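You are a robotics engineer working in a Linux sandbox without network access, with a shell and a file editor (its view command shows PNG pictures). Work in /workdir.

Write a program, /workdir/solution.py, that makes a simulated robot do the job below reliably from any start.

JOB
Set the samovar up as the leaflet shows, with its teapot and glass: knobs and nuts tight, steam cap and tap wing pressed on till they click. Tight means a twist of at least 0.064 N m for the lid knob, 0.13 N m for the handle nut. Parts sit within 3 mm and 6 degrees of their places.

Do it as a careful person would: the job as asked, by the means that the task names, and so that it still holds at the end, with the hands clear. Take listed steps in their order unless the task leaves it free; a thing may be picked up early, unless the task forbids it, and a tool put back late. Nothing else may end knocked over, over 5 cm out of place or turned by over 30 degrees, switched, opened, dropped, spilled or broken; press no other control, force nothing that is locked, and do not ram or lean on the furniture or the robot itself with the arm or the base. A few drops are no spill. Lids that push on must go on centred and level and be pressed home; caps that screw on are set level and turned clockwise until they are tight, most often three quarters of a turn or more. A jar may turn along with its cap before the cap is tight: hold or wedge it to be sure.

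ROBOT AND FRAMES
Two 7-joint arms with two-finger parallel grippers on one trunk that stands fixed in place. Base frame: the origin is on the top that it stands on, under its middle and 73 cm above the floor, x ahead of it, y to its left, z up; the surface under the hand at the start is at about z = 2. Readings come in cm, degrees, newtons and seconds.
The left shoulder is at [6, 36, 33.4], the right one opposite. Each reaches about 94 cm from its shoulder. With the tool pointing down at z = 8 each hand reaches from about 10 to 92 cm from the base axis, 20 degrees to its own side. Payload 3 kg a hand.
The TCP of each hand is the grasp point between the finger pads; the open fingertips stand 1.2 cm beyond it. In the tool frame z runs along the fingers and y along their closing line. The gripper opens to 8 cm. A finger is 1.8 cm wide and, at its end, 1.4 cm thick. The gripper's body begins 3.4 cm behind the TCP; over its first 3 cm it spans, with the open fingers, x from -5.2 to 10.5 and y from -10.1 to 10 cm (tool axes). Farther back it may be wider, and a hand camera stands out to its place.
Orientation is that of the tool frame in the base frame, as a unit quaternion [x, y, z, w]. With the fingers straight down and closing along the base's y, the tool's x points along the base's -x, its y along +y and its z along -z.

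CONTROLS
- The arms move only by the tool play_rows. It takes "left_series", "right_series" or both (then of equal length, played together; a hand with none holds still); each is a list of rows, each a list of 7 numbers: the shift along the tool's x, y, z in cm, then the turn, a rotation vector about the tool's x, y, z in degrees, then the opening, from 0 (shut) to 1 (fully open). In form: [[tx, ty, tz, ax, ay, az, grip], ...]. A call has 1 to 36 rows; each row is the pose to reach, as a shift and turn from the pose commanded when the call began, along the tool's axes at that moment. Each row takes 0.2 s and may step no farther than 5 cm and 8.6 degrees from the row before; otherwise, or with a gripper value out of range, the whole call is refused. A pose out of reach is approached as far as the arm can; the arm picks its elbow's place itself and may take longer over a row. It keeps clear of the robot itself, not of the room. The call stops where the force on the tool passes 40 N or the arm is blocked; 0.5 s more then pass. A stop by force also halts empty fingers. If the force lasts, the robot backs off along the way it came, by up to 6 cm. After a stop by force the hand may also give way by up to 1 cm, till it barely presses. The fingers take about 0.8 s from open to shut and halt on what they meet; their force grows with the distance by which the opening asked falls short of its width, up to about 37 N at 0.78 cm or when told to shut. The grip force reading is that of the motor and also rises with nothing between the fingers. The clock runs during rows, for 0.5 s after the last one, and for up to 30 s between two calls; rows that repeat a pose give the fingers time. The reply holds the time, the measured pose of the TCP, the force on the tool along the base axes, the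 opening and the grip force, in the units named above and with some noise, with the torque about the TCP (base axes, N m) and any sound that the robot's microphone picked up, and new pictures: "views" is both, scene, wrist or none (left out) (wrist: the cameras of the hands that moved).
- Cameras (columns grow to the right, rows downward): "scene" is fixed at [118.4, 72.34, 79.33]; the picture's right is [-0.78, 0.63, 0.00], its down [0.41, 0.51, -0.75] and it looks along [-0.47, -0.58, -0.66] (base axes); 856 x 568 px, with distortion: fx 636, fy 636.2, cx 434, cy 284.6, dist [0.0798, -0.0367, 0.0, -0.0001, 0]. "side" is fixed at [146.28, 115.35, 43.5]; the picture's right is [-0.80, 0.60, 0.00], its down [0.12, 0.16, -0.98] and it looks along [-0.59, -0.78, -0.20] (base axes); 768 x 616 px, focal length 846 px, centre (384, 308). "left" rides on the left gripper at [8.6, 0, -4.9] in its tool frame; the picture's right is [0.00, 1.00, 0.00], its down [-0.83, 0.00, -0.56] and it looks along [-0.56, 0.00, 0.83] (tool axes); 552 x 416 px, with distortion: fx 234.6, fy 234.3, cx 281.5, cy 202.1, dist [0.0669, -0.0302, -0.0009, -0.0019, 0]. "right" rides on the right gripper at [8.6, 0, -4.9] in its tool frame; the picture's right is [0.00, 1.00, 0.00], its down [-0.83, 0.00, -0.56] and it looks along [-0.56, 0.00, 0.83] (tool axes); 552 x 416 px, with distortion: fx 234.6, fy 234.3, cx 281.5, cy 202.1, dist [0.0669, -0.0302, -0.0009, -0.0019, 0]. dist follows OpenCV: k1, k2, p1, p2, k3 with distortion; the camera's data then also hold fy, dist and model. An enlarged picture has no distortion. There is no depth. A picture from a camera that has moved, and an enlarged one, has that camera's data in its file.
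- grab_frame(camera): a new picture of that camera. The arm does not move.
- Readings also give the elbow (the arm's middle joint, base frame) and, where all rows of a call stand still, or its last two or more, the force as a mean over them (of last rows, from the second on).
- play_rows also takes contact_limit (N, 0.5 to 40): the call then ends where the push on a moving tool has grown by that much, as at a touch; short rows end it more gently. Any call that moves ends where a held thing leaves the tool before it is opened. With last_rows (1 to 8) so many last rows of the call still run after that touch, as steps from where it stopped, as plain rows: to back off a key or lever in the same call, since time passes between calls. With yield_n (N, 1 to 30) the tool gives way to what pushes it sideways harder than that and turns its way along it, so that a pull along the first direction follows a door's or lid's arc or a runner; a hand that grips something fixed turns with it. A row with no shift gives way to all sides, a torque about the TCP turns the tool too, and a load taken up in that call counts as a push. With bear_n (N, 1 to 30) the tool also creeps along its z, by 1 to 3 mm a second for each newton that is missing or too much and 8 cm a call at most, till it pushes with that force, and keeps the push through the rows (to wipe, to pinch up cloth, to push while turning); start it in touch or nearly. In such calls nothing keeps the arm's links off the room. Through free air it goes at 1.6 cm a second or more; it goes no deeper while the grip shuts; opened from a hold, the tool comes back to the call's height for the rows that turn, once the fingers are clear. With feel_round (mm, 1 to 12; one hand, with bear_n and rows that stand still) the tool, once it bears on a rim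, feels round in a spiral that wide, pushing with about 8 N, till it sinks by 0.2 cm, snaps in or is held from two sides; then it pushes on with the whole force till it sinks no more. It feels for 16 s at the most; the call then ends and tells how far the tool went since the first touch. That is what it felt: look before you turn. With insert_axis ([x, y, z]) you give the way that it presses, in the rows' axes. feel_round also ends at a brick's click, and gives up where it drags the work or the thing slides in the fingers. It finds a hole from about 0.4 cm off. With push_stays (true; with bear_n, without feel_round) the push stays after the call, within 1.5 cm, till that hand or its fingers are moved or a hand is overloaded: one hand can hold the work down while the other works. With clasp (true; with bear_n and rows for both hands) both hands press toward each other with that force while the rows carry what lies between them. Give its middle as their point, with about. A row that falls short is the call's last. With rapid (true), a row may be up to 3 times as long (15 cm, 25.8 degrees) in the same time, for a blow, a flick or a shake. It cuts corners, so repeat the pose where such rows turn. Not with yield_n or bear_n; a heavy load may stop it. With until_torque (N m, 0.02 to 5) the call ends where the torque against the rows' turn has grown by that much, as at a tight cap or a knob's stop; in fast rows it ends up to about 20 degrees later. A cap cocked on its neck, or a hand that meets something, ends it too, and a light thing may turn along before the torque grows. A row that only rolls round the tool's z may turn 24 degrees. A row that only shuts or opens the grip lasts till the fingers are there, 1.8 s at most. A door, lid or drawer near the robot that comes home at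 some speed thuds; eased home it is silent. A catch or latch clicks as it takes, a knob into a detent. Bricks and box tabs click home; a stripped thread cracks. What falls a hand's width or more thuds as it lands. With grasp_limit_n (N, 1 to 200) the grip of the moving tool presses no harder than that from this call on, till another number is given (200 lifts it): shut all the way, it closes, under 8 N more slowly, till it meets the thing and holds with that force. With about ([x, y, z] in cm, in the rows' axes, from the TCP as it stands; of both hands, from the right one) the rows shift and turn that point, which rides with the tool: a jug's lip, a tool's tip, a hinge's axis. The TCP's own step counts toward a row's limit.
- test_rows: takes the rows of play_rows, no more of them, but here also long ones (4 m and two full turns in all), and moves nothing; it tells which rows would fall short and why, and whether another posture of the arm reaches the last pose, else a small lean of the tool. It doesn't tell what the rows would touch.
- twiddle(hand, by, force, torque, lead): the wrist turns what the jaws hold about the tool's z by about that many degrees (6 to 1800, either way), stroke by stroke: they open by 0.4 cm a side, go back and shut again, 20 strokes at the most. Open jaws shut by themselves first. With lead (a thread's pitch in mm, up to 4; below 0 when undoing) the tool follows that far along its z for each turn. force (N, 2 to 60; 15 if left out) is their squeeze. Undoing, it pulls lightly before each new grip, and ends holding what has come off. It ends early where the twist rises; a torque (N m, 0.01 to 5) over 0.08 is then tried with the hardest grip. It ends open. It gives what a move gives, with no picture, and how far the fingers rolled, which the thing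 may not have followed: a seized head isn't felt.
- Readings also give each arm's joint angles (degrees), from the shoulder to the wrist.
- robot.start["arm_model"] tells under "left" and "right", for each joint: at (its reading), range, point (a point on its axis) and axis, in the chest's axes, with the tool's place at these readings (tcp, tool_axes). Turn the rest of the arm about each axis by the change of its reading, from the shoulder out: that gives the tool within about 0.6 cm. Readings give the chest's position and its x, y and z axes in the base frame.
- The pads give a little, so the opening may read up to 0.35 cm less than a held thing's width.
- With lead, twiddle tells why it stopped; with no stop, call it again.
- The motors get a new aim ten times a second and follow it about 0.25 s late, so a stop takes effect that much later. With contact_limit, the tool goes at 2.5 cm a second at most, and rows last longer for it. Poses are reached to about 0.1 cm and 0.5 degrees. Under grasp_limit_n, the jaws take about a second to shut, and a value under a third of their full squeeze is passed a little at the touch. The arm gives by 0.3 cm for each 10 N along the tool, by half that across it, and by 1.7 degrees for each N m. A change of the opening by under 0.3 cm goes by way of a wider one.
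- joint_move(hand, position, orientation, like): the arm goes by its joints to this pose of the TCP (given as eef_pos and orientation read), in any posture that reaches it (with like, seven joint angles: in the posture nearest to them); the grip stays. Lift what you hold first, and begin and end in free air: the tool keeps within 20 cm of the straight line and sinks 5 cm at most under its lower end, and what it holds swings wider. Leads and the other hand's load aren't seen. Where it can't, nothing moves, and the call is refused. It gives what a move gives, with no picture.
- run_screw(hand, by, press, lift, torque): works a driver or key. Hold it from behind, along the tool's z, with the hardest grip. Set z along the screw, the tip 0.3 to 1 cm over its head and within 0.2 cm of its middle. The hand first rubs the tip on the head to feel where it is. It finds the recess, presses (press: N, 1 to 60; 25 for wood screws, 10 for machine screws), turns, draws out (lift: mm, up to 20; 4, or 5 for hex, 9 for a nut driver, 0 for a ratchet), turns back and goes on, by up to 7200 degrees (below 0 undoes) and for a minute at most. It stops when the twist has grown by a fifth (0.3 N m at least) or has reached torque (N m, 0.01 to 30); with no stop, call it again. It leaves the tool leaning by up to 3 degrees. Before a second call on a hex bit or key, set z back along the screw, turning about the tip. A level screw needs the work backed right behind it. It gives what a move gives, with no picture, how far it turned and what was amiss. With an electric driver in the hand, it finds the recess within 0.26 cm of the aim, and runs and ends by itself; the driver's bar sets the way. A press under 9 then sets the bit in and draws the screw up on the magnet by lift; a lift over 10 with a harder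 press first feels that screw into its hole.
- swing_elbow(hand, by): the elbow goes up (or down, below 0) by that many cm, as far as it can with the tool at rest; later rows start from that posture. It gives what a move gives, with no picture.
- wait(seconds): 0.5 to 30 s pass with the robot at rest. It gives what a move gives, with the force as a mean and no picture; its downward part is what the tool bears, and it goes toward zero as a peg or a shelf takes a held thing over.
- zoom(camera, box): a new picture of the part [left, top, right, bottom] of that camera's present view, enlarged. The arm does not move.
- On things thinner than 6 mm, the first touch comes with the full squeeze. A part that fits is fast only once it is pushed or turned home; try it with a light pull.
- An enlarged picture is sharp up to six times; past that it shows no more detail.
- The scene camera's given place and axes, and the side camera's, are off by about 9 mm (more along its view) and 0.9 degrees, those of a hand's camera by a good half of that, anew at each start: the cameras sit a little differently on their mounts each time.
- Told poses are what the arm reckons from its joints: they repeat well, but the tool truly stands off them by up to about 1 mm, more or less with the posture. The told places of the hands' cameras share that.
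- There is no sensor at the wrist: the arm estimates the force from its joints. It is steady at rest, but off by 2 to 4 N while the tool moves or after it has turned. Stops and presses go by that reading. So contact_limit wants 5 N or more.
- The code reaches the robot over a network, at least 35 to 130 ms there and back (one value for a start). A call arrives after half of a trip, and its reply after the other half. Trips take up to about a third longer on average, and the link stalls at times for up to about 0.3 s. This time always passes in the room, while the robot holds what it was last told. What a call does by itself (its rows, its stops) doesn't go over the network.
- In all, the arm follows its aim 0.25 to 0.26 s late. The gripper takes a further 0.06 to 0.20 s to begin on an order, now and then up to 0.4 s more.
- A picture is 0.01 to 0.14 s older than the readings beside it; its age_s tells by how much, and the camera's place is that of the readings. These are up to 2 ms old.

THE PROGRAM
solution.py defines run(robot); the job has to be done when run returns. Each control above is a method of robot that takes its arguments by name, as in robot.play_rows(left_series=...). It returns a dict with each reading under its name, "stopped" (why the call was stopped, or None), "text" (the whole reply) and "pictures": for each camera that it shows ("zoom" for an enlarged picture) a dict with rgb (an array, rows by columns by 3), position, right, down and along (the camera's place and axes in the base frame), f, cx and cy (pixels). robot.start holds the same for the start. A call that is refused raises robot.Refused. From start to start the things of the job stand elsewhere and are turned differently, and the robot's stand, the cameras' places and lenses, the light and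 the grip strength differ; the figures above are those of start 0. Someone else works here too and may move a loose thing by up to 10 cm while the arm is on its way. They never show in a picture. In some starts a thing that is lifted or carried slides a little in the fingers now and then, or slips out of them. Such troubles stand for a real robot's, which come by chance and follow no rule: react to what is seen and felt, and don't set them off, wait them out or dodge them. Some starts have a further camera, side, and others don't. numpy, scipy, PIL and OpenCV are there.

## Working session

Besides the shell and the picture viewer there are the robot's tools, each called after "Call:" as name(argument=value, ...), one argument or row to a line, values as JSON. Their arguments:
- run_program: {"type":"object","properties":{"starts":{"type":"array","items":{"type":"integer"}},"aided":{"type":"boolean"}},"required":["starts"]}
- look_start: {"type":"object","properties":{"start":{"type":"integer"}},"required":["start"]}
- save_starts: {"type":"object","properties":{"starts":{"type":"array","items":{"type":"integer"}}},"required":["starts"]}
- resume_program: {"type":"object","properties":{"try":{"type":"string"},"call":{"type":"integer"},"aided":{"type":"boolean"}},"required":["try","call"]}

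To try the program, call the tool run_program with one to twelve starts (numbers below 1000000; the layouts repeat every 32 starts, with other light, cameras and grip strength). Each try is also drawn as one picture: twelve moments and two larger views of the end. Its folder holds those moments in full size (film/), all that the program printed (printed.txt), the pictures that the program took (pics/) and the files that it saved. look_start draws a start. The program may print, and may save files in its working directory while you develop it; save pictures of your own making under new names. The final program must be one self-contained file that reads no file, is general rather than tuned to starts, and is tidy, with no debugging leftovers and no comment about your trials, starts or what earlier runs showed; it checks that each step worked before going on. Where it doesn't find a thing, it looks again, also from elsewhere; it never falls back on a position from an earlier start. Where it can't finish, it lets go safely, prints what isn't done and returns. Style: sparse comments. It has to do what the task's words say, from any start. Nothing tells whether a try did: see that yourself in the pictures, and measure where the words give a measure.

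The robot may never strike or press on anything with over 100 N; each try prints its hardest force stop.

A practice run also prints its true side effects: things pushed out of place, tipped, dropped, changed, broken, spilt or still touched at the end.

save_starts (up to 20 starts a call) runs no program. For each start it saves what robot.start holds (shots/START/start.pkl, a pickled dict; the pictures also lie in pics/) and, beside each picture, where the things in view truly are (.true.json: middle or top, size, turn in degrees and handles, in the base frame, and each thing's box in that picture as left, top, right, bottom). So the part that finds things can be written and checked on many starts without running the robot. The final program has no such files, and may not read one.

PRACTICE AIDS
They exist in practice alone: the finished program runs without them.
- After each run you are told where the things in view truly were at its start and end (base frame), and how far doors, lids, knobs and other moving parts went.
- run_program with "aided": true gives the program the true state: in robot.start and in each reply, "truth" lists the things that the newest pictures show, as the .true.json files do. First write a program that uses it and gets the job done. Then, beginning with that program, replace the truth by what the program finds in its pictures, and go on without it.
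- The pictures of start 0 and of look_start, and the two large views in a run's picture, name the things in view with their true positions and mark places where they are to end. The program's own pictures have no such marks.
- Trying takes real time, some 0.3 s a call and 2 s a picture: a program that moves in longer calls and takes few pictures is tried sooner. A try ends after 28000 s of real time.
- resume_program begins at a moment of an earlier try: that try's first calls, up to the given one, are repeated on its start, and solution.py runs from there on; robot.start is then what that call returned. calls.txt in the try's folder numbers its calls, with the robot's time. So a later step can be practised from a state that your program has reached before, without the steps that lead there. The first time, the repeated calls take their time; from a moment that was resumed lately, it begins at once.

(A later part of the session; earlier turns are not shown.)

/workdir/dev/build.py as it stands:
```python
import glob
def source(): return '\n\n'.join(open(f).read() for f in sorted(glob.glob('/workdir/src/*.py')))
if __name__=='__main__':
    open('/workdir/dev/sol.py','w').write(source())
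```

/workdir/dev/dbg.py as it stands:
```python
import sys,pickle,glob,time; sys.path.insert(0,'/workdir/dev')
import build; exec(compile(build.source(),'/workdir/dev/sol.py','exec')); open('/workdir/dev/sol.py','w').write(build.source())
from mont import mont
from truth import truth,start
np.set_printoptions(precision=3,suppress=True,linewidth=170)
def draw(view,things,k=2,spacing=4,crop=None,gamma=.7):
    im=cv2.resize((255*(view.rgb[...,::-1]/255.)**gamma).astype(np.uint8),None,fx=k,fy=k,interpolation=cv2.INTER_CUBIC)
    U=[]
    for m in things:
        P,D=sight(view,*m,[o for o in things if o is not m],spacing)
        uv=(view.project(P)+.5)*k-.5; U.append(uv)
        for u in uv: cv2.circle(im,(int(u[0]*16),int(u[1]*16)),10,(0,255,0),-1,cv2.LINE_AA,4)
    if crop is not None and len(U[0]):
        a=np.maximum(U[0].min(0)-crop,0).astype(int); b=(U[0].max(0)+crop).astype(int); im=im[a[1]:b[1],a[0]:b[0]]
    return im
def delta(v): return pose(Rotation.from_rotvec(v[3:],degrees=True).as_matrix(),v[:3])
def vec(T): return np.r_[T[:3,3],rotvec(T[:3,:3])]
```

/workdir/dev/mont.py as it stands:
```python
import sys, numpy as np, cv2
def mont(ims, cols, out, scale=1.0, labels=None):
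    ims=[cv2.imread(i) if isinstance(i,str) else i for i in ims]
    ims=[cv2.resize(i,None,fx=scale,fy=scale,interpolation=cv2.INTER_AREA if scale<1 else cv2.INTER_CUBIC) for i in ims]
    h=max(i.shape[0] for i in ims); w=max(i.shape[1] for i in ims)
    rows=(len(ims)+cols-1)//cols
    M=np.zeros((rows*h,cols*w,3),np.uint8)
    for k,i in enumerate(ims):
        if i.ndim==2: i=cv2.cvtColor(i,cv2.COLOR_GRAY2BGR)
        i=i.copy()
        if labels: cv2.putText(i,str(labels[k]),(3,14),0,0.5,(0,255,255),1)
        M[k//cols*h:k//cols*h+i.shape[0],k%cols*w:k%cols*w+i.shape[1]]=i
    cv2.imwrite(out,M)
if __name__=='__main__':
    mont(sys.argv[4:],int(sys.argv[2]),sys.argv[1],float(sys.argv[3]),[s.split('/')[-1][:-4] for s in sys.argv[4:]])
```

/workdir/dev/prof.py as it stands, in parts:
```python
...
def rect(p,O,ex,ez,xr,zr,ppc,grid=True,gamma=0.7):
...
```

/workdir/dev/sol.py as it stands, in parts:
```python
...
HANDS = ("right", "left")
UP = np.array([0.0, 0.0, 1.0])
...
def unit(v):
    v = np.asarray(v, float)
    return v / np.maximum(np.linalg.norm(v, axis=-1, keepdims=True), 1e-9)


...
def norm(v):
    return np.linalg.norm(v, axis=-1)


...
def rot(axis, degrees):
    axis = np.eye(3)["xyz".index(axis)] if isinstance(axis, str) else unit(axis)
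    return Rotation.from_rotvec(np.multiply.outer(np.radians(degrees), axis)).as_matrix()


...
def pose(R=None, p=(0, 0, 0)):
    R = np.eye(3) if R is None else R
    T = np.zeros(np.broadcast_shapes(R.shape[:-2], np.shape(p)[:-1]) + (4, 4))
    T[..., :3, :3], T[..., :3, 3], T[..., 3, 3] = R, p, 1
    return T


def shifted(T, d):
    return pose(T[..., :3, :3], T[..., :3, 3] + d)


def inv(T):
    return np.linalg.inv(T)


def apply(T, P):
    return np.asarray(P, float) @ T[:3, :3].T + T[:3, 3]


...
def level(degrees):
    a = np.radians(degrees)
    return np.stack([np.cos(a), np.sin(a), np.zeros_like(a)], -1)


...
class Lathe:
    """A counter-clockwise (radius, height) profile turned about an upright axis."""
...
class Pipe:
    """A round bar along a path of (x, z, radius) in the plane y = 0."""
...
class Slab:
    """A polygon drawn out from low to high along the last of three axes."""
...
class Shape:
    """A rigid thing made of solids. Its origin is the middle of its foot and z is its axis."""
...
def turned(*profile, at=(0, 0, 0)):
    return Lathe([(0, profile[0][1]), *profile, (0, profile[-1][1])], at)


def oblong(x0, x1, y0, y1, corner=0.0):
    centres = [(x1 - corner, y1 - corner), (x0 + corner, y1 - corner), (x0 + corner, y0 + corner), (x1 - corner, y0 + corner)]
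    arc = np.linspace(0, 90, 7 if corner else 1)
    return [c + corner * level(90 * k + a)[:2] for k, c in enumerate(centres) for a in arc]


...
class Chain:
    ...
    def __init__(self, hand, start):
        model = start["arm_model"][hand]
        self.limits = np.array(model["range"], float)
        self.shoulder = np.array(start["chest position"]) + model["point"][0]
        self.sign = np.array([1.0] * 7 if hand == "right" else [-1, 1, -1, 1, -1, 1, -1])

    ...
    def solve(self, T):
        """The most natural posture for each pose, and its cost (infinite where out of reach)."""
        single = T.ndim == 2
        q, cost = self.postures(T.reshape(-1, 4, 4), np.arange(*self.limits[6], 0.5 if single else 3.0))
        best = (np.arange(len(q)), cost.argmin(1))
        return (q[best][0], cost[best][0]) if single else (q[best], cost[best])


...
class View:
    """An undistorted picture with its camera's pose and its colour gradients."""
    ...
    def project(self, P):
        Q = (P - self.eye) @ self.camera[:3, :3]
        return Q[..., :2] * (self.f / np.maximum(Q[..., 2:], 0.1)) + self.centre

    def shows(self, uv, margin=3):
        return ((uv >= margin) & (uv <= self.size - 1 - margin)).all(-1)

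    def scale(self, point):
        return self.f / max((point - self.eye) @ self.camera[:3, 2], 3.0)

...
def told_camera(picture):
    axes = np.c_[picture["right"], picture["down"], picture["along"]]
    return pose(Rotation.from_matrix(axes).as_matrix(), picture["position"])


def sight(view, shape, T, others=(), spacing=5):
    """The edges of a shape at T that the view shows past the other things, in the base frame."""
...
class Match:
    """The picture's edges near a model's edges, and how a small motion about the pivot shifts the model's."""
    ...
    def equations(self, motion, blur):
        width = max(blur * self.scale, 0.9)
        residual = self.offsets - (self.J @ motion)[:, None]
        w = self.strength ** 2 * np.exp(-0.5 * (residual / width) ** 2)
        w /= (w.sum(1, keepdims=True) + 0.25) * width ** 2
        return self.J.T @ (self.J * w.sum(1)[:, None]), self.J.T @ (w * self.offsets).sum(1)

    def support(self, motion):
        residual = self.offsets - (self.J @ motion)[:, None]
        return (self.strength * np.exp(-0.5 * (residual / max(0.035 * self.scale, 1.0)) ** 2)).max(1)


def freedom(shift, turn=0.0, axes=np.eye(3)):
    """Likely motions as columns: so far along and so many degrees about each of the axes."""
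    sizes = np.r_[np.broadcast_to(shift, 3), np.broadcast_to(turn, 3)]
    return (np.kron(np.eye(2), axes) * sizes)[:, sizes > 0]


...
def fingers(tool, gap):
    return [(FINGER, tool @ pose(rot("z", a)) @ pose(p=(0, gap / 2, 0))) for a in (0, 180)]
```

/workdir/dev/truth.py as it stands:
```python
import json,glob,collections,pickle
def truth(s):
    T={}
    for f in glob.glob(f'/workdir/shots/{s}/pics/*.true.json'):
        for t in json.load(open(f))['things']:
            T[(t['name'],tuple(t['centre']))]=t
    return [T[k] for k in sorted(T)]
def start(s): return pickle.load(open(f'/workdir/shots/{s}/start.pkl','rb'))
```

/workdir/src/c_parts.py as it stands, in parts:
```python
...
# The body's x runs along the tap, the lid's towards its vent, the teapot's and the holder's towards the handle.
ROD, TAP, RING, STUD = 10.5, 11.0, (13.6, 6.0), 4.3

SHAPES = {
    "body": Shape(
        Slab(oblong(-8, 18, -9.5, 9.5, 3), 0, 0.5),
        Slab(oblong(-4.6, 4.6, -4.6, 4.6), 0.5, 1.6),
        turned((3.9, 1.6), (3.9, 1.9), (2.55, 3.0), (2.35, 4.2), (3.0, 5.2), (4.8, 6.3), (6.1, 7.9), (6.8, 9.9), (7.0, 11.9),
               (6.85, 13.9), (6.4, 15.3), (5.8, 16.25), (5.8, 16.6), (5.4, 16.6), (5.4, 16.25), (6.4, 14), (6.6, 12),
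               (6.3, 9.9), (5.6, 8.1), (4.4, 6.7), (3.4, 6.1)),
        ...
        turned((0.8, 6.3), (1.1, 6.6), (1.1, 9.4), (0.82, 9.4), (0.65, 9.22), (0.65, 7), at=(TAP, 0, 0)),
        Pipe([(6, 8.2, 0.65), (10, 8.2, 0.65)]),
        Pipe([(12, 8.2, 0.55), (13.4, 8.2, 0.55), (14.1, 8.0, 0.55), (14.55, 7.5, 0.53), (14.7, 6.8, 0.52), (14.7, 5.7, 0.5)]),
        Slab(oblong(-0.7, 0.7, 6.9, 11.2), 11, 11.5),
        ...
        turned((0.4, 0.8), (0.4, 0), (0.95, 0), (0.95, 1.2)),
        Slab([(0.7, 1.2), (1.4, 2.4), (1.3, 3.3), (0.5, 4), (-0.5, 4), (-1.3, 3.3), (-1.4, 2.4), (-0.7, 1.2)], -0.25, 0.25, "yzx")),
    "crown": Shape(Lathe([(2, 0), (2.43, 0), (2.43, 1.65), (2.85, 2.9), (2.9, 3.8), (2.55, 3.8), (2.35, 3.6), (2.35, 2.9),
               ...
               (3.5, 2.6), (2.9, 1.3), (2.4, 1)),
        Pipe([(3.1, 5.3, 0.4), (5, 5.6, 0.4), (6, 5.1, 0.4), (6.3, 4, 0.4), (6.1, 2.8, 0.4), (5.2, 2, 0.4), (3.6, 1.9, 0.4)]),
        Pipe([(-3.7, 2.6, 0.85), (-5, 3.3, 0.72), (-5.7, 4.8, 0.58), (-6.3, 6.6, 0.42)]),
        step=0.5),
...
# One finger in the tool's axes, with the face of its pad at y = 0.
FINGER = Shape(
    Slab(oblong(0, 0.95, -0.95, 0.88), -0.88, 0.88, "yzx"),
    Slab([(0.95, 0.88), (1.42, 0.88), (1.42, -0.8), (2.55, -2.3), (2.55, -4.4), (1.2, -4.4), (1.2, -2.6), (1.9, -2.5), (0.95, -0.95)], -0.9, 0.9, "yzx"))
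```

View /workdir/v/a.png

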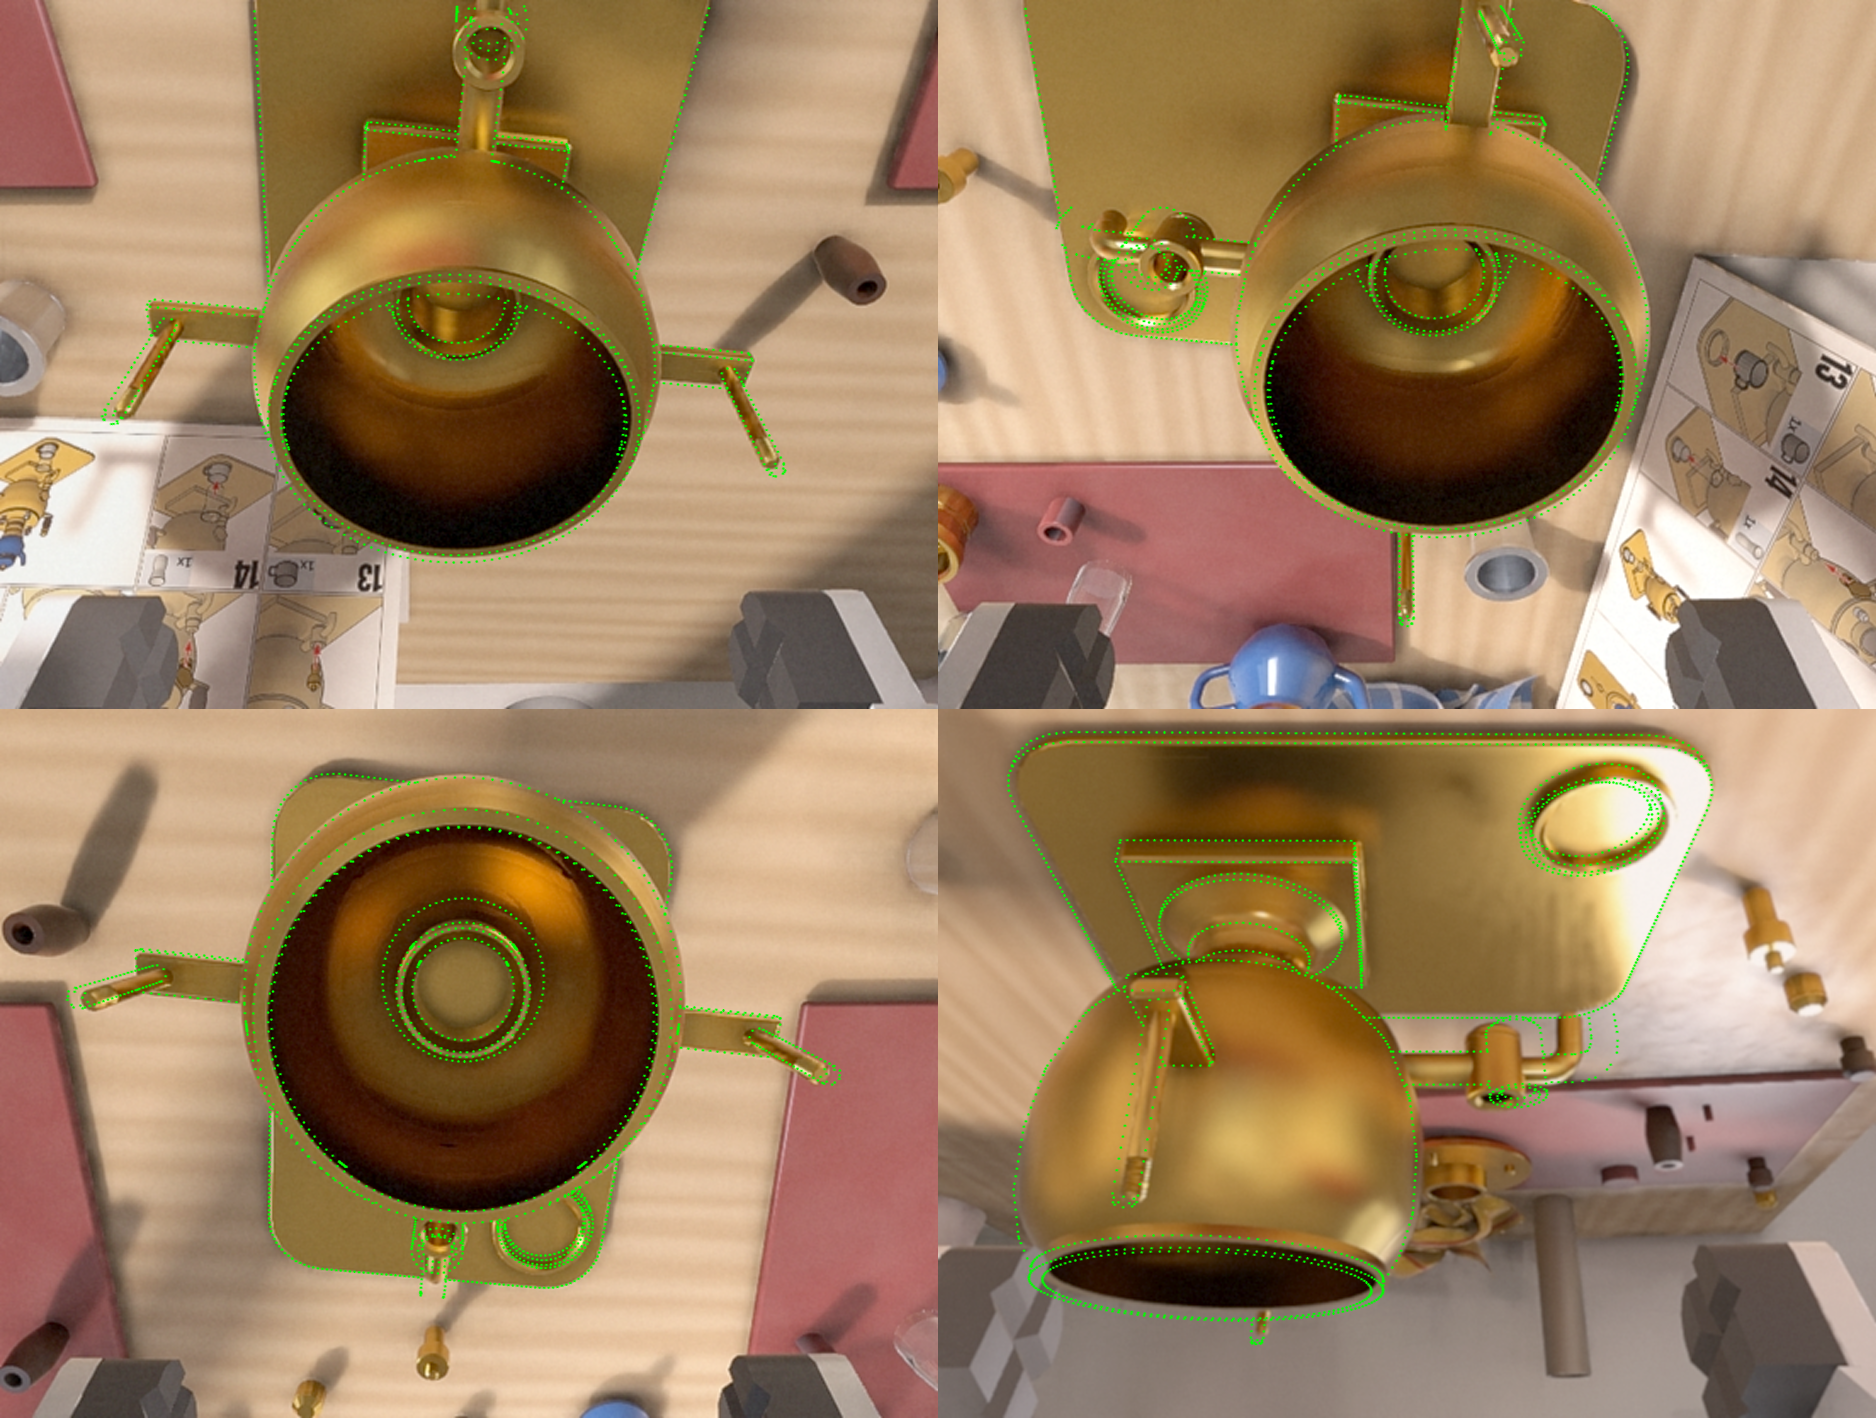

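```bash
cd /workdir/dev; cat > bundle.py <<'E'
from dbg import *
def bundle(pics,views,HE,objs,iters=(.5,.3,.15,.12),jit=(.04,.06),verbose=True):
    """objs: list of dict(shape,T,free,pics(optional)); refines HE, per-station jitter and poses"""
    st={}; sid=[st.setdefault((p['cam'],*np.round(p['position'],0),*np.round(p['along'],1)),len(st)) for p in pics]
    Jt=np.zeros((len(st),6)); no=[o['free'].shape[1] for o in objs]; off=12+6*len(st)+np.r_[0,np.cumsum(no)]
    for reach in iters:
        ms=[]
        for k,(p,v) in enumerate(zip(pics,views)):
            v.camera=told_camera(p)@delta(HE[p['cam']]+Jt[sid[k]])
            v.fingers=fingers(p['T'+p['cam']],p['gap'+p['cam']])
            for n,o in enumerate(objs):
                piv=apply(o['T'],(o['shape'].low+o['shape'].high)/2)
                if 'pics' in o and k not in o['pics']: continue
                if not v.shows(v.project(apply(o['T'],o['shape'].cloud))).any() or v.scale(piv)<9: continue
                P,D=sight(v,o['shape'],o['T'],[(q['shape'],q['T']) for q in objs if q is not o],4)
                if len(P)<10: continue
                m=Match(v,P,D,piv,reach); R=v.camera[:3,:3]
                B=np.zeros((6,off[-1])); c=np.zeros((6,6)); c[:3,:3]=-R; c[3:,3:]=-R; c[:3,3:]=-np.radians(np.cross(R.T,piv-v.eye).T)
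                h=HANDS.index(p['cam']); B[:,6*h:6*h+6]=c; B[:,12+6*sid[k]:18+6*sid[k]]=c; B[:,off[n]:off[n+1]]=o['free']
                ms.append((m,B,n))
        x=np.zeros(off[-1]); pr=np.r_[np.ones(12)*.1,np.tile([jit[0]**-2]*3+[jit[1]**-2]*3,len(st)),np.ones(sum(no))]
        x0=np.zeros(off[-1]); x0[12:off[0]]=Jt.ravel()
        for w in np.geomspace(reach/2.5,.022,20):
            A=np.diag(pr); b=-pr*x0
            for m,B,_ in ms:
                a,c=m.equations(B@x,w); A=A+B.T@a@B/10; b=b+B.T@c/10
            x=np.linalg.solve(A,b)
        for h in range(2): HE[HANDS[h]]=HE[HANDS[h]]+x[6*h:6*h+6]
        Jt+=x[12:off[0]].reshape(-1,6)
        for n,o in enumerate(objs):
            mo=o['free']@x[off[n]:off[n+1]]; piv=apply(o['T'],(o['shape'].low+o['shape'].high)/2); R=delta(mo)[:3,:3]; o['T']=pose(R,piv+mo[:3]-R@piv)@o['T']
            s=[m.support(B@x) for m,B,k in ms if k==n]; o['s']=np.concatenate(s).mean() if s else 0
        if verbose: print(reach,HE,Jt.std(0))
    for k,(p,v) in enumerate(zip(pics,views)): v.camera=told_camera(p)@delta(HE[p['cam']]+Jt[sid[k]])
    return Jt,sid
def hough(views,T,shape,rr,zr,ppc,others=(),at=(0,0,0),prof=None):
    rs=np.arange(*rr,1/ppc*2); zs=np.arange(zr[1],zr[0],-1/ppc*2); acc=np.zeros((len(zs),len(rs))); n=acc+1e-9
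    for v in views:
        for a in np.arange(0,360,5.):
            d=level(a); P=apply(T,(rs[None,:,None]*d+zs[:,None,None]*UP+at)); uv=v.project(P); t=unit(v.project(P+.01*T[:3,:3]@np.cross(UP,d))-uv)
            u=uv.astype(np.float32); gx,gy=(cv2.remap(g,u[...,0],u[...,1],1) for g in(v.gx,v.gy))
            g=np.maximum(norm(gx*t[...,1:]-gy*t[...,:1])-1.5*norm(gx*t[...,:1]+gy*t[...,1:]),0); acc+=g/(g+.15); n+=v.shows(uv)
    a=acc/n; a=np.clip(a/a.max(),0,1)**1.3
    im=cv2.resize(cv2.applyColorMap((a*255).astype(np.uint8),cv2.COLORMAP_INFERNO),None,fx=2,fy=2)
    f=lambda r,z:(int(round((r-rr[0])*ppc)),int(round((zr[1]-z)*ppc)))
    for r in np.arange(np.ceil(rr[0]*2)/2,rr[1],.5):
        cv2.putText(im,'%g'%r,(f(r,0)[0],10),0,.35,(255,255,255))
        for z in np.arange(np.ceil(zr[0]*2)/2,zr[1],.5):
            cv2.circle(im,f(r,z),1,(255,255,255),-1); cv2.putText(im,'%g'%z,(0,f(0,z)[1]),0,.35,(255,255,255))
    for s in shape.solids:
        if isinstance(s,Lathe) and norm(s.at-at)<.5:
            for p in s.profile: cv2.circle(im,f(*p),3,(0,255,0),1)
    return im
E
cd ..; python3 - <<'E'
import re
f='src/c_parts.py'; s=open(f).read()
s=s.replace("10.5, 11.0, (13.6, 6.0)","10.4, 10.2, (14.0, 6.0)")
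s=s.replace("(6.4, 15.3), (5.8, 16.25), (5.8, 16.6), (5.4, 16.6), (5.4, 16.25)","(6.4, 15.1), (5.85, 16.0), (5.85, 16.4), (5.5, 16.4), (5.5, 16.0)")
s=s.replace("(10, 8.2, 0.65)","(9.2, 8.2, 0.65)").replace("(12, 8.2, 0.55), (13.4, 8.2, 0.55), (14.1, 8.0, 0.55), (14.55, 7.5, 0.53), (14.7, 6.8, 0.52), (14.7, 5.7, 0.5)","(11.2, 8.2, 0.55), (12.3, 8.2, 0.55), (13, 8.0, 0.55), (13.45, 7.5, 0.55), (13.6, 6.8, 0.55), (13.6, 5.7, 0.55)")
open(f,'w').write(s)
E
cd dev; cat > m4.py <<'E'
from bundle import *
L=pickle.load(open('/workdir/runs/006_start0/log.pkl','rb'))
HE=pickle.load(open('he0.pkl','rb'))
I=[i for i,p in enumerate(L) if not p['tag'].startswith('fing')]
V=[View(p) for p in L]
NM={'samovar lid':'lid','fire tube':'tube','handle grip':'grip','samovar crown':'crown','tap spindle':'spindle','small teapot':'teapot','tea strainer':'strainer','small teapot lid':'potlid','glass holder':'holder','waisted tea glass':'glass','lid knob':'knob','handle nut':'nut'}
Tb=pose(rot('z',-6.4),[51.93,7.66,2]); objs=[]
for t in truth(0):
    if t['name'] in NM:
        n=NM[t['name']]; T=pose(rot('z',t['yaw']-(90 if n=='lid' else 0)),[*t['centre'][:2],t['foot_top_z'][0]])@pose(p=[{'holder':-1.05}.get(n,0),0,0])
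        objs.append(dict(n=n,shape=SHAPES[n],T=T,T0=T,free=freedom([.1,.1,0],[0,0,1 if n in('lid','teapot','holder') else 0])))
for k,s in enumerate(SHAPES['body'].solids):
    objs.append(dict(n='body%d'%k,shape=Shape(s),T=Tb,T0=Tb,free=freedom([.2,.2,.1 if k else 0],[0,0,1 if k<2 else 0])))
Jt,sid=bundle([L[i] for i in I],[V[i] for i in I],HE,objs)
for o in objs: print(o['n'],vec(inv(o['T0'])@o['T']),round(o['s'],2))
pickle.dump((HE,[v.camera for v in V],[(o['n'],o['T']) for o in objs]),open('b0.pkl','wb'))
E
time python3 m4.py
cat > m5.py <<'E'
from bundle import *
L=pickle.load(open('/workdir/runs/006_start0/log.pkl','rb'))
HE,C,O=pickle.load(open('b0.pkl','rb')); O=dict(O)
V=[View(p,c) for p,c in zip(L,C)]; W=lambda *t:[v for v,p in zip(V,L) if p['tag'] in t]; B=SHAPES['body']
if __name__=='__main__':
  mont([hough(W('body','bodytop'),O['body2'],B,(4.5,7.5),(14.3,17.3),140),hough(W('body','bodytop','inside'),O['body3'],B,(1.2,4.2),(6,9),140),
  hough(W('ring'),O['body4'],B,(1,4),(-.5,2.5),140,at=(*RING,0)),hough(W('tap'),O['body5'],B,(0,3),(7.5,10.5),140,at=(TAP,0,0)),
  hough(W('lid'),O['lid'],SHAPES['lid'],(1,4),(0.2,3.2),140),hough(W('lid'),O['lid'],SHAPES['lid'],(4,7),(-.5,2.5),140),
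  hough(W('crown')[:2],O['crown'],SHAPES['crown'],(.7,3.7),(1.2,4.2),140),hough(W('holder'),O['holder'],SHAPES['holder'],(.5,3.5),(1,4),140)],4,'../v/a.png')
E
time python3 m5.py
```

```text
0.5 {'right': array([ 0.146, -0.151, -0.479, -0.375,  0.208,  0.291]), 'left': array([ 0.499,  0.158, -0.357, -0.148, -0.011,  0.241])} [0.017 0.025 0.031 0.035 0.026 0.036]
0.3 {'right': array([ 0.144, -0.133, -0.483, -0.353,  0.208,  0.296]), 'left': array([ 0.504,  0.177, -0.345, -0.118, -0.013,  0.23 ])} [0.016 0.021 0.028 0.035 0.028 0.038]
0.15 {'right': array([ 0.142, -0.127, -0.488, -0.344,  0.213,  0.294]), 'left': array([ 0.501,  0.182, -0.344, -0.105, -0.006,  0.228])} [0.016 0.021 0.027 0.034 0.028 0.037]
0.12 {'right': array([ 0.143, -0.126, -0.489, -0.342,  0.213,  0.293]), 'left': array([ 0.501,  0.183, -0.341, -0.103, -0.007,  0.225])} [0.016 0.021 0.027 0.034 0.028 0.037]
tube [ 0.045 -0.045  0.     0.     0.     0.   ] 0.52
holder [-0.019  0.071  0.     0.     0.     0.582] 0.48
grip [ 0.075 -0.006  0.     0.     0.     0.   ] 0.65
grip [ 0.018 -0.065  0.     0.     0.     0.   ] 0.66
nut [0.015 0.063 0.    0.    0.    0.   ] 0.61
nut [ 0. -0.  0.  0.  0.  0.] 0
knob [ 0.026 -0.054  0.     0.     0.    -0.   ] 0.47
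knob [0.032 0.047 0.    0.    0.    0.   ] 0.61
crown [-0.068  0.065  0.     0.     0.    -0.   ] 0.56
lid [ 0.031 -0.007  0.     0.     0.    -0.012] 0.54
teapot [-0.015  0.025  0.     0.     0.    -0.022] 0.49
potlid [-0.052  0.032  0.     0.     0.    -0.   ] 0.48
spindle [ 0.017 -0.088  0.     0.     0.     0.   ] 0.51
strainer [-0.018 -0.011  0.     0.     0.     0.   ] 0.41
glass [-0.053  0.005  0.     0.     0.     0.   ] 0.57
body0 [ 0.06  -0.039  0.     0.     0.     0.091] 0.64
body1 [ 0.033 -0.023  0.209  0.     0.     1.453] 0.52
body2 [ 0.095 -0.046  0.125  0.     0.     0.   ] 0.43
body3 [ 0.106 -0.043  0.166  0.     0.     0.   ] 0.62
body4 [ 0.101 -0.205  0.003  0.     0.     0.   ] 0.51
body5 [-0.106 -0.044  0.42   0.     0.     0.   ] 0.59
body6 [0.    0.024 0.308 0.    0.    0.   ] 0.54
body7 [-0.33  -0.039  0.339  0.     0.     0.   ] 0.58
body8 [ 0.042 -0.154  0.231  0.     0.     0.   ] 0.43
body9 [0.099 0.035 0.277 0.    0.    0.   ] 0.57
body10 [ 0.077 -0.235  0.013  0.     0.     0.   ] 0.51
body11 [0.103 0.139 0.019 0.    0.    0.   ] 0.51
real	0m6.866s
user	0m6.634s
sys	0m0.456s

real	0m18.694s
user	0m18.737s
sys	0m0.188s
```

View /workdir/v/a.png

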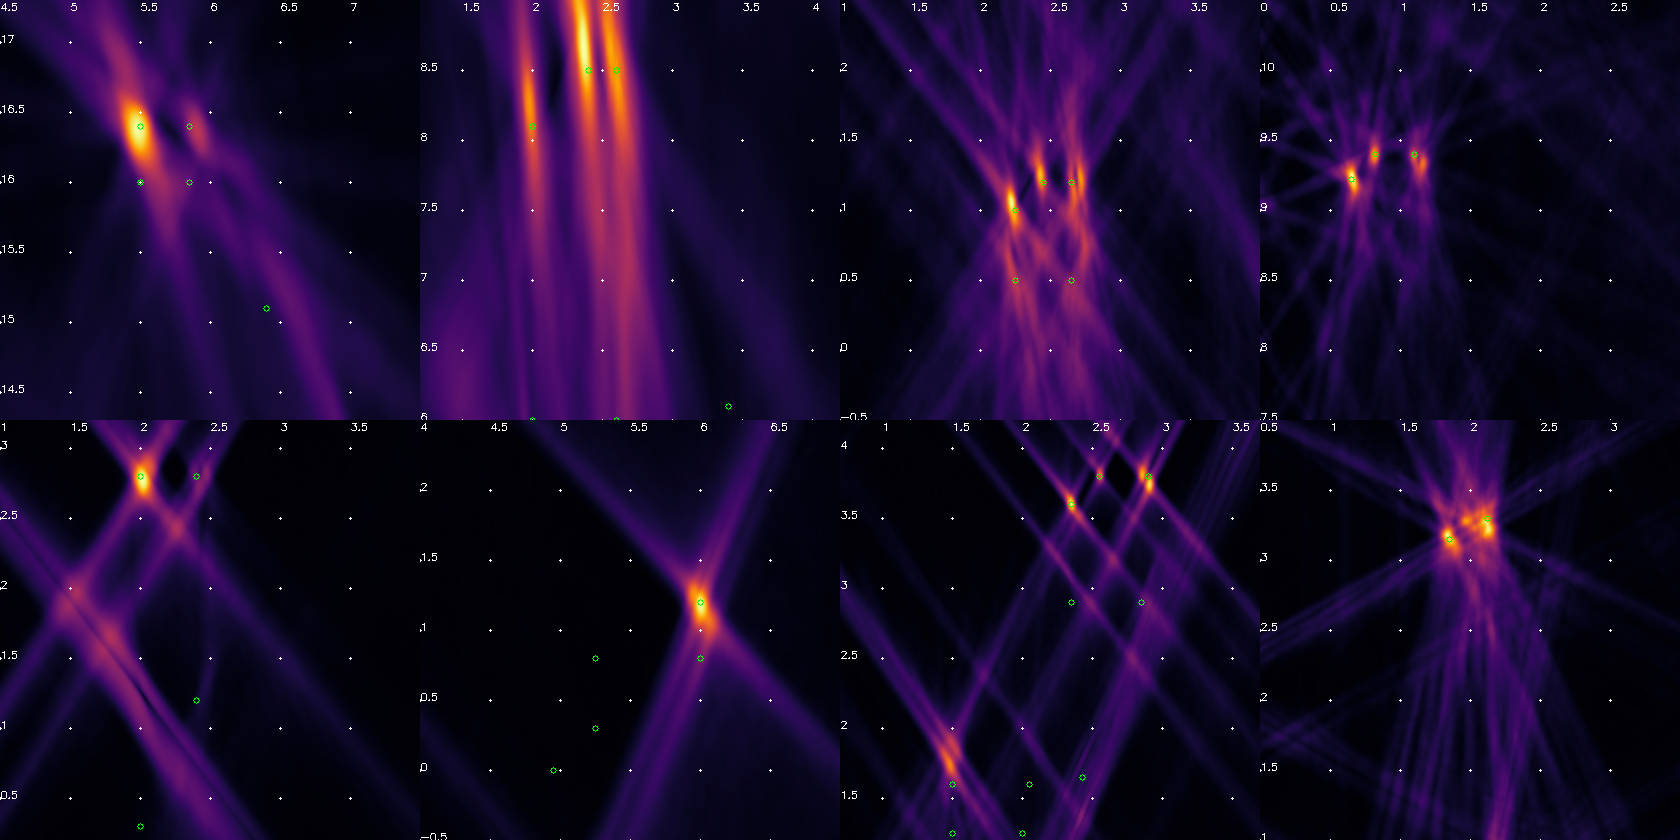

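```bash
cd /workdir; python3 - <<'E'
f='src/c_parts.py'; s=open(f).read()
a=s.index('ROD, TAP'); b=s.index('    "tube"')
s=s[:a]+'''ROD, TAP, RING, STUD = 10.2, 10.0, (14.0, 5.82), 4.3

SHAPES = {
    "body": Shape(
        Slab(oblong(-8, 18, -9.5, 9.5, 3), 0, 0.6),
        Slab(oblong(-4.5, 4.5, -4.5, 4.5), 0.6, 1.8),
        turned((3.9, 1.8), (3.9, 2), (2.55, 3.1), (2.35, 4.3), (3, 5.3), (4.8, 6.4), (6.1, 8), (6.8, 10), (7, 12), (6.9, 14),
               (6.5, 15.2), (5.9, 16.1), (5.9, 16.5), (5.5, 16.5), (5.5, 16.1), (6.4, 14), (6.6, 12), (6.3, 10), (5.6, 8.2),
               (4.4, 7), (3.4, 6.6)),
        Lathe([(1.97, 6.6), (2.57, 6.6), (2.57, 8.9), (2.37, 8.9), (1.97, 8.5)]),
        Lathe([(2.22, 0.6), (2.72, 0.6), (2.72, 1.27), (2.42, 1.27), (2.22, 1.07)], (*RING, 0)),
        turned((0.8, 6.7), (1.15, 7), (1.15, 9.8), (0.82, 9.8), (0.65, 9.62), (0.65, 7.4), at=(TAP, 0, 0)),
        Pipe([(6.2, 8.5, 0.65), (9, 8.5, 0.65)]),
        Pipe([(11, 8.5, 0.55), (11.9, 8.5, 0.55), (12.6, 8.3, 0.55), (13.05, 7.8, 0.55), (13.2, 7.1, 0.55), (13.2, 6, 0.55)]),
        Slab(oblong(-0.7, 0.7, 6.9, 11.2), 11.25, 11.75),
        Slab(oblong(-0.7, 0.7, -11.2, -6.9), 11.25, 11.75),
        *[turned((0.28, 11.75), (0.28, 16.7), (0.2, 16.8), at=(0, y, 0)) for y in (ROD, -ROD)],
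        step=0.6),
'''+s[b:]
open(f,'w').write(s)
E
cd dev; cat >> dbg.py <<'E'
def plane(v,O,ex,ez,xr,zr,ppc,grid=True):
    from prof import rect
    R=v.camera; p=dict(rgb=v.rgb,position=v.eye,right=R[:3,0],down=R[:3,1],along=R[:3,2],f=v.f,cx=v.centre[0],cy=v.centre[1])
    return rect(p,np.array(O,float),np.array(ex,float),np.array(ez,float),xr,zr,ppc,grid)
E
python3 m4.py | tail -29 | grep -v "^[a-z]*[a-z] \[" ; python3 - <<'E'
from m5 import *
ims=[]
for i in (3,5,67,2):
    p=L[i]; h=p['cam']; v=V[i]; v.camera=told_camera(p)@delta(HE[h]); F=fingers(p['T'+h],p['gap'+h])[0 if p['tag']=='fingR' else 1][1]; sx=1 if p['tag']=='fingR' else -1
    ims.append(plane(v,apply(F,[.9*sx,0,0]),F[:3,1],F[:3,2],(-1,3),(-3.6,1.4),120))
mont(ims,4,'../v/a.png')
T=O['teapot']; a=plane(V[48],T[:3,3],T[:3,0],UP,(-8,8),(-1,9),50)
T=O['holder']; b=plane(V[49],T[:3,3],T[:3,0],UP,(0,5),(-1,4),100)
c=plane(V[57],[87.5,8.8,2],[.6,.8,0],UP,(-2.5,2.5),(-.5,4.5),100)
cv2.imwrite('../v/b.png',np.hstack([a[:500],b[:500],c[:500]]))
E
```

```text
0.15 {'right': array([ 0.146, -0.146, -0.503, -0.384,  0.206,  0.284]), 'left': array([ 0.507,  0.178, -0.352, -0.13 ,  0.013,  0.23 ])} [0.021 0.025 0.028 0.035 0.032 0.035]
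0.12 {'right': array([ 0.145, -0.147, -0.502, -0.386,  0.206,  0.283]), 'left': array([ 0.506,  0.176, -0.351, -0.135,  0.014,  0.233])} [0.021 0.025 0.028 0.035 0.032 0.035]
body0 [ 0.014 -0.043  0.     0.     0.     0.098] 0.6
body1 [ 0.01  -0.004 -0.043  0.     0.     0.055] 0.48
body2 [ 0.079 -0.048  0.026  0.     0.     0.   ] 0.54
body3 [ 0.081 -0.046 -0.098  0.     0.     0.   ] 0.76
body4 [ 0.099 -0.022  0.007  0.     0.     0.   ] 0.56
body5 [ 0.097 -0.025  0.017  0.     0.     0.   ] 0.58
body6 [-0.     0.03   0.006  0.     0.     0.   ] 0.54
body7 [ 0.079 -0.034  0.048  0.     0.     0.   ] 0.6
body8 [ 0.036 -0.14  -0.019  0.     0.     0.   ] 0.43
body9 [0.087 0.041 0.054 0.    0.    0.   ] 0.57
body10 [ 0.068 -0.023  0.024  0.     0.     0.   ] 0.51
body11 [ 0.094 -0.063  0.028  0.     0.     0.   ] 0.5
```

View /workdir/v/a.png

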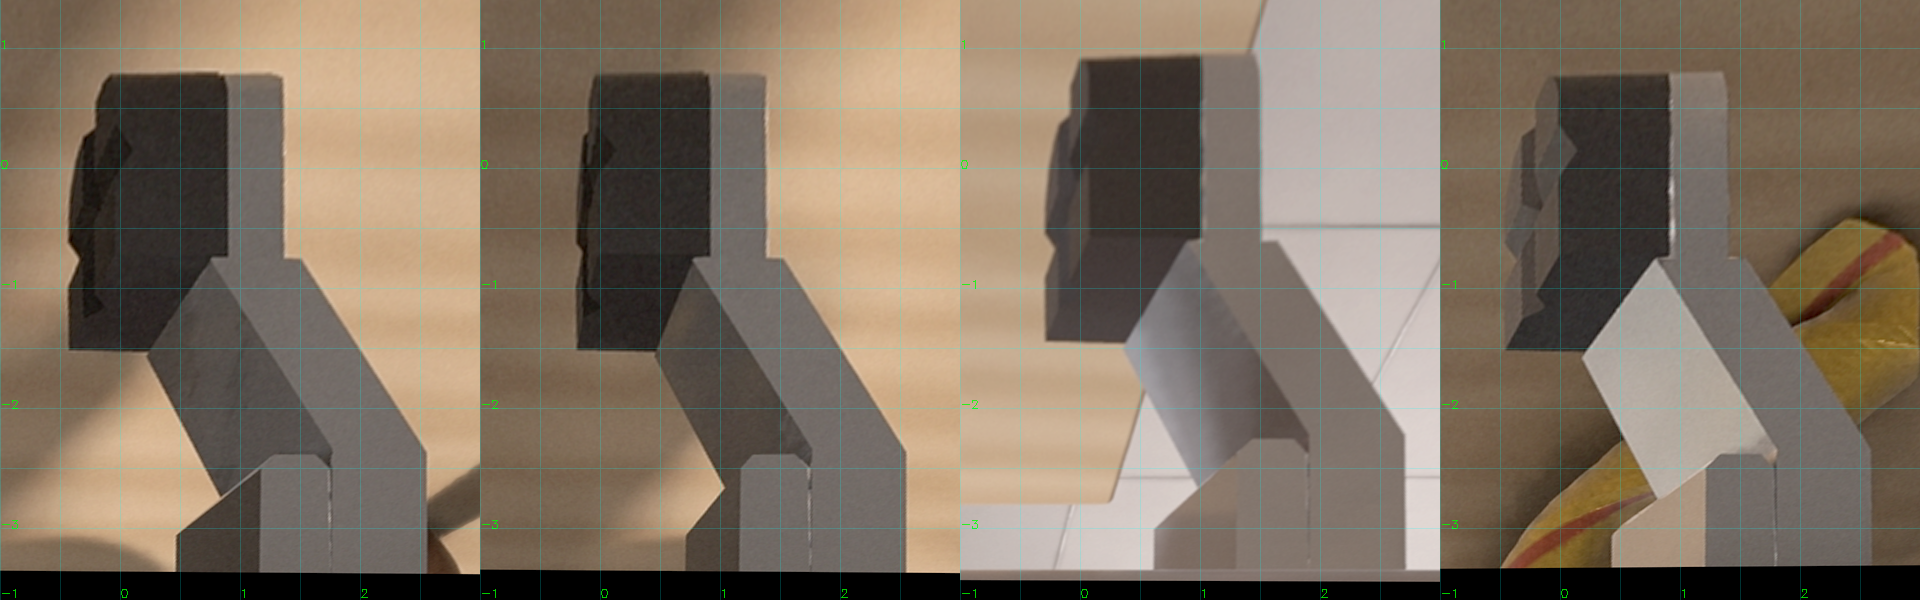

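View /workdir/v/b.png

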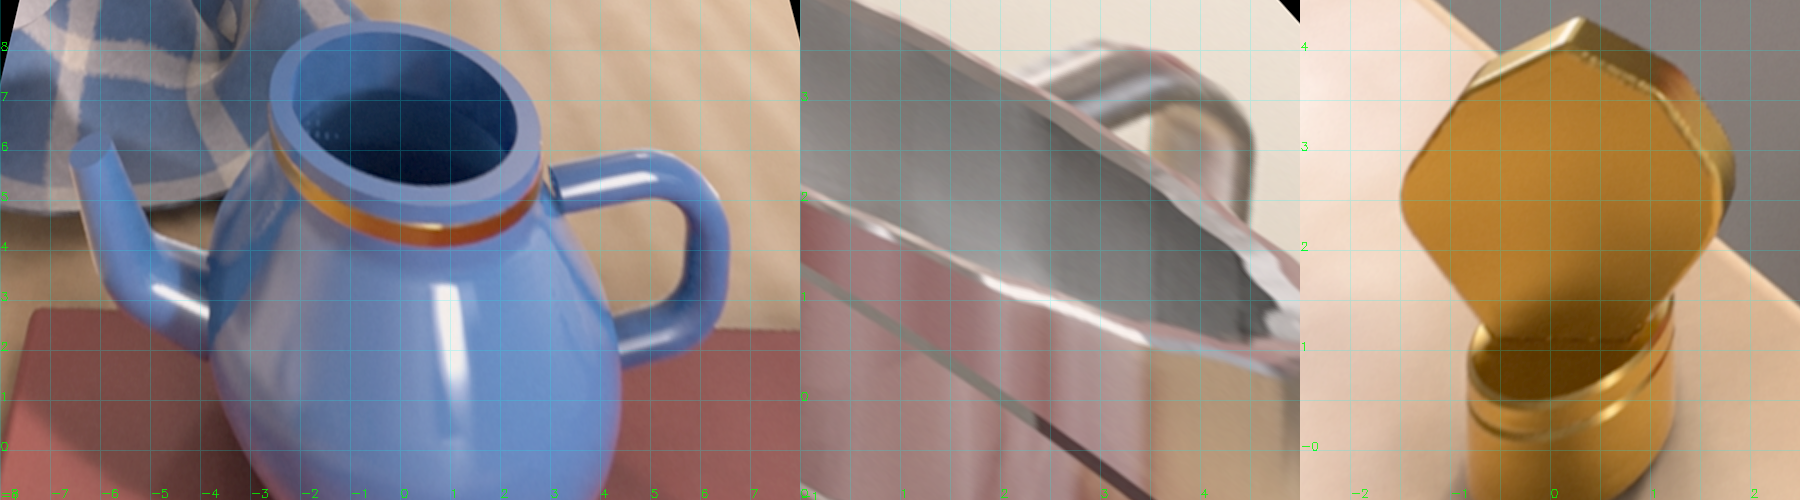

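```bash
cd /workdir; python3 - <<'E'
f='src/c_parts.py'; s=open(f).read()
s=s.replace("[(0.7, 1.2), (1.4, 2.4), (1.3, 3.3), (0.5, 4), (-0.5, 4), (-1.3, 3.3), (-1.4, 2.4), (-0.7, 1.2)]","[(0.65, 1.2), (1.55, 2.55), (1, 3.55), (0, 4.05), (-1, 3.55), (-1.55, 2.55), (-0.65, 1.2)]")
s=s.replace("[(3.1, 5.3, 0.4), (5, 5.6, 0.4), (6, 5.1, 0.4), (6.3, 4, 0.4), (6.1, 2.8, 0.4), (5.2, 2, 0.4), (3.6, 1.9, 0.4)]","[(3.1, 5.2, 0.4), (5, 5.5, 0.4), (5.9, 5.05, 0.4), (6.2, 4.1, 0.4), (6.05, 2.9, 0.4), (5.4, 2.35, 0.4), (3.6, 2, 0.4)]")
s=s.replace("[(-3.7, 2.6, 0.85), (-5, 3.3, 0.72), (-5.7, 4.8, 0.58), (-6.3, 6.6, 0.42)]","[(-3.7, 2.8, 0.8), (-5, 3.45, 0.65), (-5.5, 4.3, 0.55), (-6.15, 6, 0.42)]")
s=s.replace("(2.57, 8.9), (2.37, 8.9), (1.97, 8.5)","(2.57, 8.8), (2.37, 8.8), (1.97, 8.4)").replace("6.9, 11.2)","6.9, 11.1)").replace("-11.2, -6.9","-11.1, -6.9")
a=s.index('FINGER = Shape')
s=s[:a]+'''FINGER = Shape(
    Slab(oblong(0, 0.95, -0.75, 0.85), -0.88, 0.88, "yzx"),
    Slab(oblong(0.95, 1.42, -0.75, 0.85), -0.88, 0.88, "yzx"),
    Slab([(0.8, -0.75), (1.52, -0.75), (2.55, -2.4), (2.55, -4.4), (1.78, -4.4), (1.78, -2.35)], -1.0, 1.0, "yzx"),
    Slab([(1.3, -2.42), (1.78, -2.42), (1.78, -4.4), (1.18, -4.4), (1.18, -2.54)], -1.0, 1.0, "yzx"))
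'''
open(f,'w').write(s)
E
cd dev; cat > m6.py <<'E'
exec(open('m4.py').read().split('for k,s in')[0])
objs.append(dict(n='body',shape=SHAPES['body'],T=shifted(Tb,[.08,-.04,0]),T0=Tb,free=freedom([.2,.2,0],[0,0,1])))
HE=pickle.load(open('b0.pkl','rb'))[0]
Jt,sid=bundle([L[i] for i in I],[V[i] for i in I],HE,objs,jit=(.07,.12),iters=(.3,.15,.12))
N=pose(np.array([[0,-.8259,-.5638],[1,0,0],[0,-.5638,.8259]]),[8.6,0,-4.87])
done=set(); X=[];Y=[]
for k,i in enumerate(I):
    if sid[k] in done: continue
    done.add(sid[k]); p=L[i]; d=vec(inv(told_camera(p))@p['T'+p['cam']]@N)
    print(p['cam'],p['tag'],d,Jt[sid[k]],told_camera(p)[:3,:3]@d[:3],told_camera(p)[:3,:3]@d[3:])
    if p['cam']=='right': X.append(d);Y.append(Jt[sid[k]])
X=np.array(X);Y=np.array(Y); print([np.corrcoef(X[:,k],Y[:,k])[0,1].round(2) for k in range(6)])
E
python3 m6.py
```

```text
0.3 {'right': array([ 0.152, -0.182, -0.495, -0.431,  0.186,  0.271]), 'left': array([ 0.503,  0.167, -0.364, -0.173, -0.032,  0.252])} [0.032 0.038 0.032 0.058 0.063 0.063]
0.15 {'right': array([ 0.153, -0.185, -0.493, -0.449,  0.177,  0.271]), 'left': array([ 0.509,  0.167, -0.362, -0.172, -0.012,  0.224])} [0.034 0.039 0.032 0.062 0.068 0.061]
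0.12 {'right': array([ 0.155, -0.183, -0.492, -0.449,  0.172,  0.273]), 'left': array([ 0.512,  0.164, -0.36 , -0.18 , -0.011,  0.218])} [0.034 0.039 0.033 0.061 0.069 0.06 ]
right lid_full [-0.043 -0.045 -0.026 -0.181 -0.23   0.045] [ 0.009  0.06   0.019 -0.087 -0.025 -0.06 ] [-0.051  0.044 -0.004] [-0.207  0.131 -0.167]
right lid_full [-0.027 -0.034 -0.039 -0.048 -0.132 -0.011] [-0.057  0.059  0.032  0.081 -0.054 -0.078] [-0.05  -0.027  0.013] [-0.115 -0.048 -0.065]
right lid_full [ 0.043 -0.023 -0.027 -0.046  0.112  0.173] [-0.008 -0.012 -0.02   0.134  0.071  0.063] [-0.043 -0.034  0.009] [ 0.046  0.19  -0.079]
right lid_full [-0.02   0.056 -0.011 -0.197  0.064  0.077] [ 0.056  0.012 -0.044 -0.071  0.11   0.084] [-0.04  0.02  0.04] [-0.096  0.197 -0.027]
right body_full [-0.003  0.039  0.014 -0.191 -0.025  0.107] [ 0.008  0.049  0.022 -0.028  0.04   0.088] [-0.04   0.003  0.01 ] [-0.04   0.192 -0.102]
right body_full [ 0.062  0.039 -0.015  0.056  0.033  0.15 ] [ 0.035 -0.009  0.006  0.053  0.073 -0.016] [-0.062  0.024  0.034] [-0.055  0.112 -0.105]
right body_full [ 0.013 -0.021 -0.077  0.028 -0.146  0.02 ] [ 0.022 -0.01  -0.001  0.061 -0.06  -0.077] [-0.061  0.013  0.052] [-0.11   0.028 -0.098]
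right body_full [-0.01  -0.024 -0.038 -0.11  -0.21  -0.029] [ 0.    -0.021  0.008 -0.043 -0.034 -0.066] [-0.034  0.025  0.017] [-0.206  0.074 -0.097]
right body_full [ 0.021 -0.061 -0.035 -0.066 -0.11  -0.012] [ 0.005 -0.039  0.024 -0.023 -0.009  0.037] [-0.066  0.021  0.025] [-0.11  -0.066 -0.005]
right body_full [-0.044 -0.034 -0.083 -0.02  -0.058  0.1  ] [-0.023 -0.017 -0.013 -0.029  0.005  0.039] [-0.059 -0.044  0.067] [-0.022 -0.019 -0.114]
right inside [-0.054 -0.027 -0.102 -0.027 -0.046  0.114] [-0.007 -0.021 -0.028  0.041  0.008  0.005] [-0.059 -0.054  0.087] [-0.006 -0.026 -0.123]
right tube_full [ 0.014 -0.07  -0.016  0.003 -0.158 -0.034] [-0.04  -0.05  -0.005 -0.09  -0.125 -0.019] [-0.072  0.014  0.004] [-0.162  0.002  0.008]
left teapot_full [ 0.044  0.023  0.003  0.03  -0.06   0.073] [ 0.067 -0.067 -0.061  0.076 -0.03  -0.046] [ 0.023  0.044 -0.001] [-0.055  0.03  -0.077]
left teapot_full [-0.026  0.013  0.025 -0.011  0.046  0.068] [-0.059  0.019  0.088 -0.013  0.027  0.001] [ 0.03   0.022 -0.007] [ 0.025  0.078 -0.01 ]
left holder_full [ 0.046 -0.009 -0.009  0.071 -0.106  0.034] [ 0.009  0.042 -0.012  0.046  0.114 -0.008] [-0.017  0.045  0.003] [-0.073  0.066 -0.088]
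left crown_full [ 0.044 -0.016 -0.009 -0.108 -0.11   0.019] [-0.014  0.057 -0.005 -0.001  0.107  0.097] [-0.021  0.043 -0.002] [-0.071 -0.113 -0.08 ]
left wing_full [ 0.039 -0.049  0.023 -0.188 -0.11  -0.078] [ 0.041  0.012  0.005 -0.018 -0.074  0.048] [ 0.029  0.029 -0.053] [-0.227  0.016 -0.045]
left body_full [-0.016 -0.014  0.013 -0.245 -0.023  0.006] [-0.006 -0.063 -0.043 -0.043 -0.063 -0.11 ] [-0.017 -0.002 -0.019] [-0.243  0.032 -0.023]
left leaf_full [-0.034 -0.015 -0.014 -0.216 -0.008  0.139] [-0.038  0.001  0.028 -0.047 -0.08   0.019] [ 0.02   0.034 -0.002] [-0.102  0.215 -0.097]
[np.float64(0.25), np.float64(0.34), np.float64(0.29), np.float64(0.51), np.float64(0.83), np.float64(0.56)]
```

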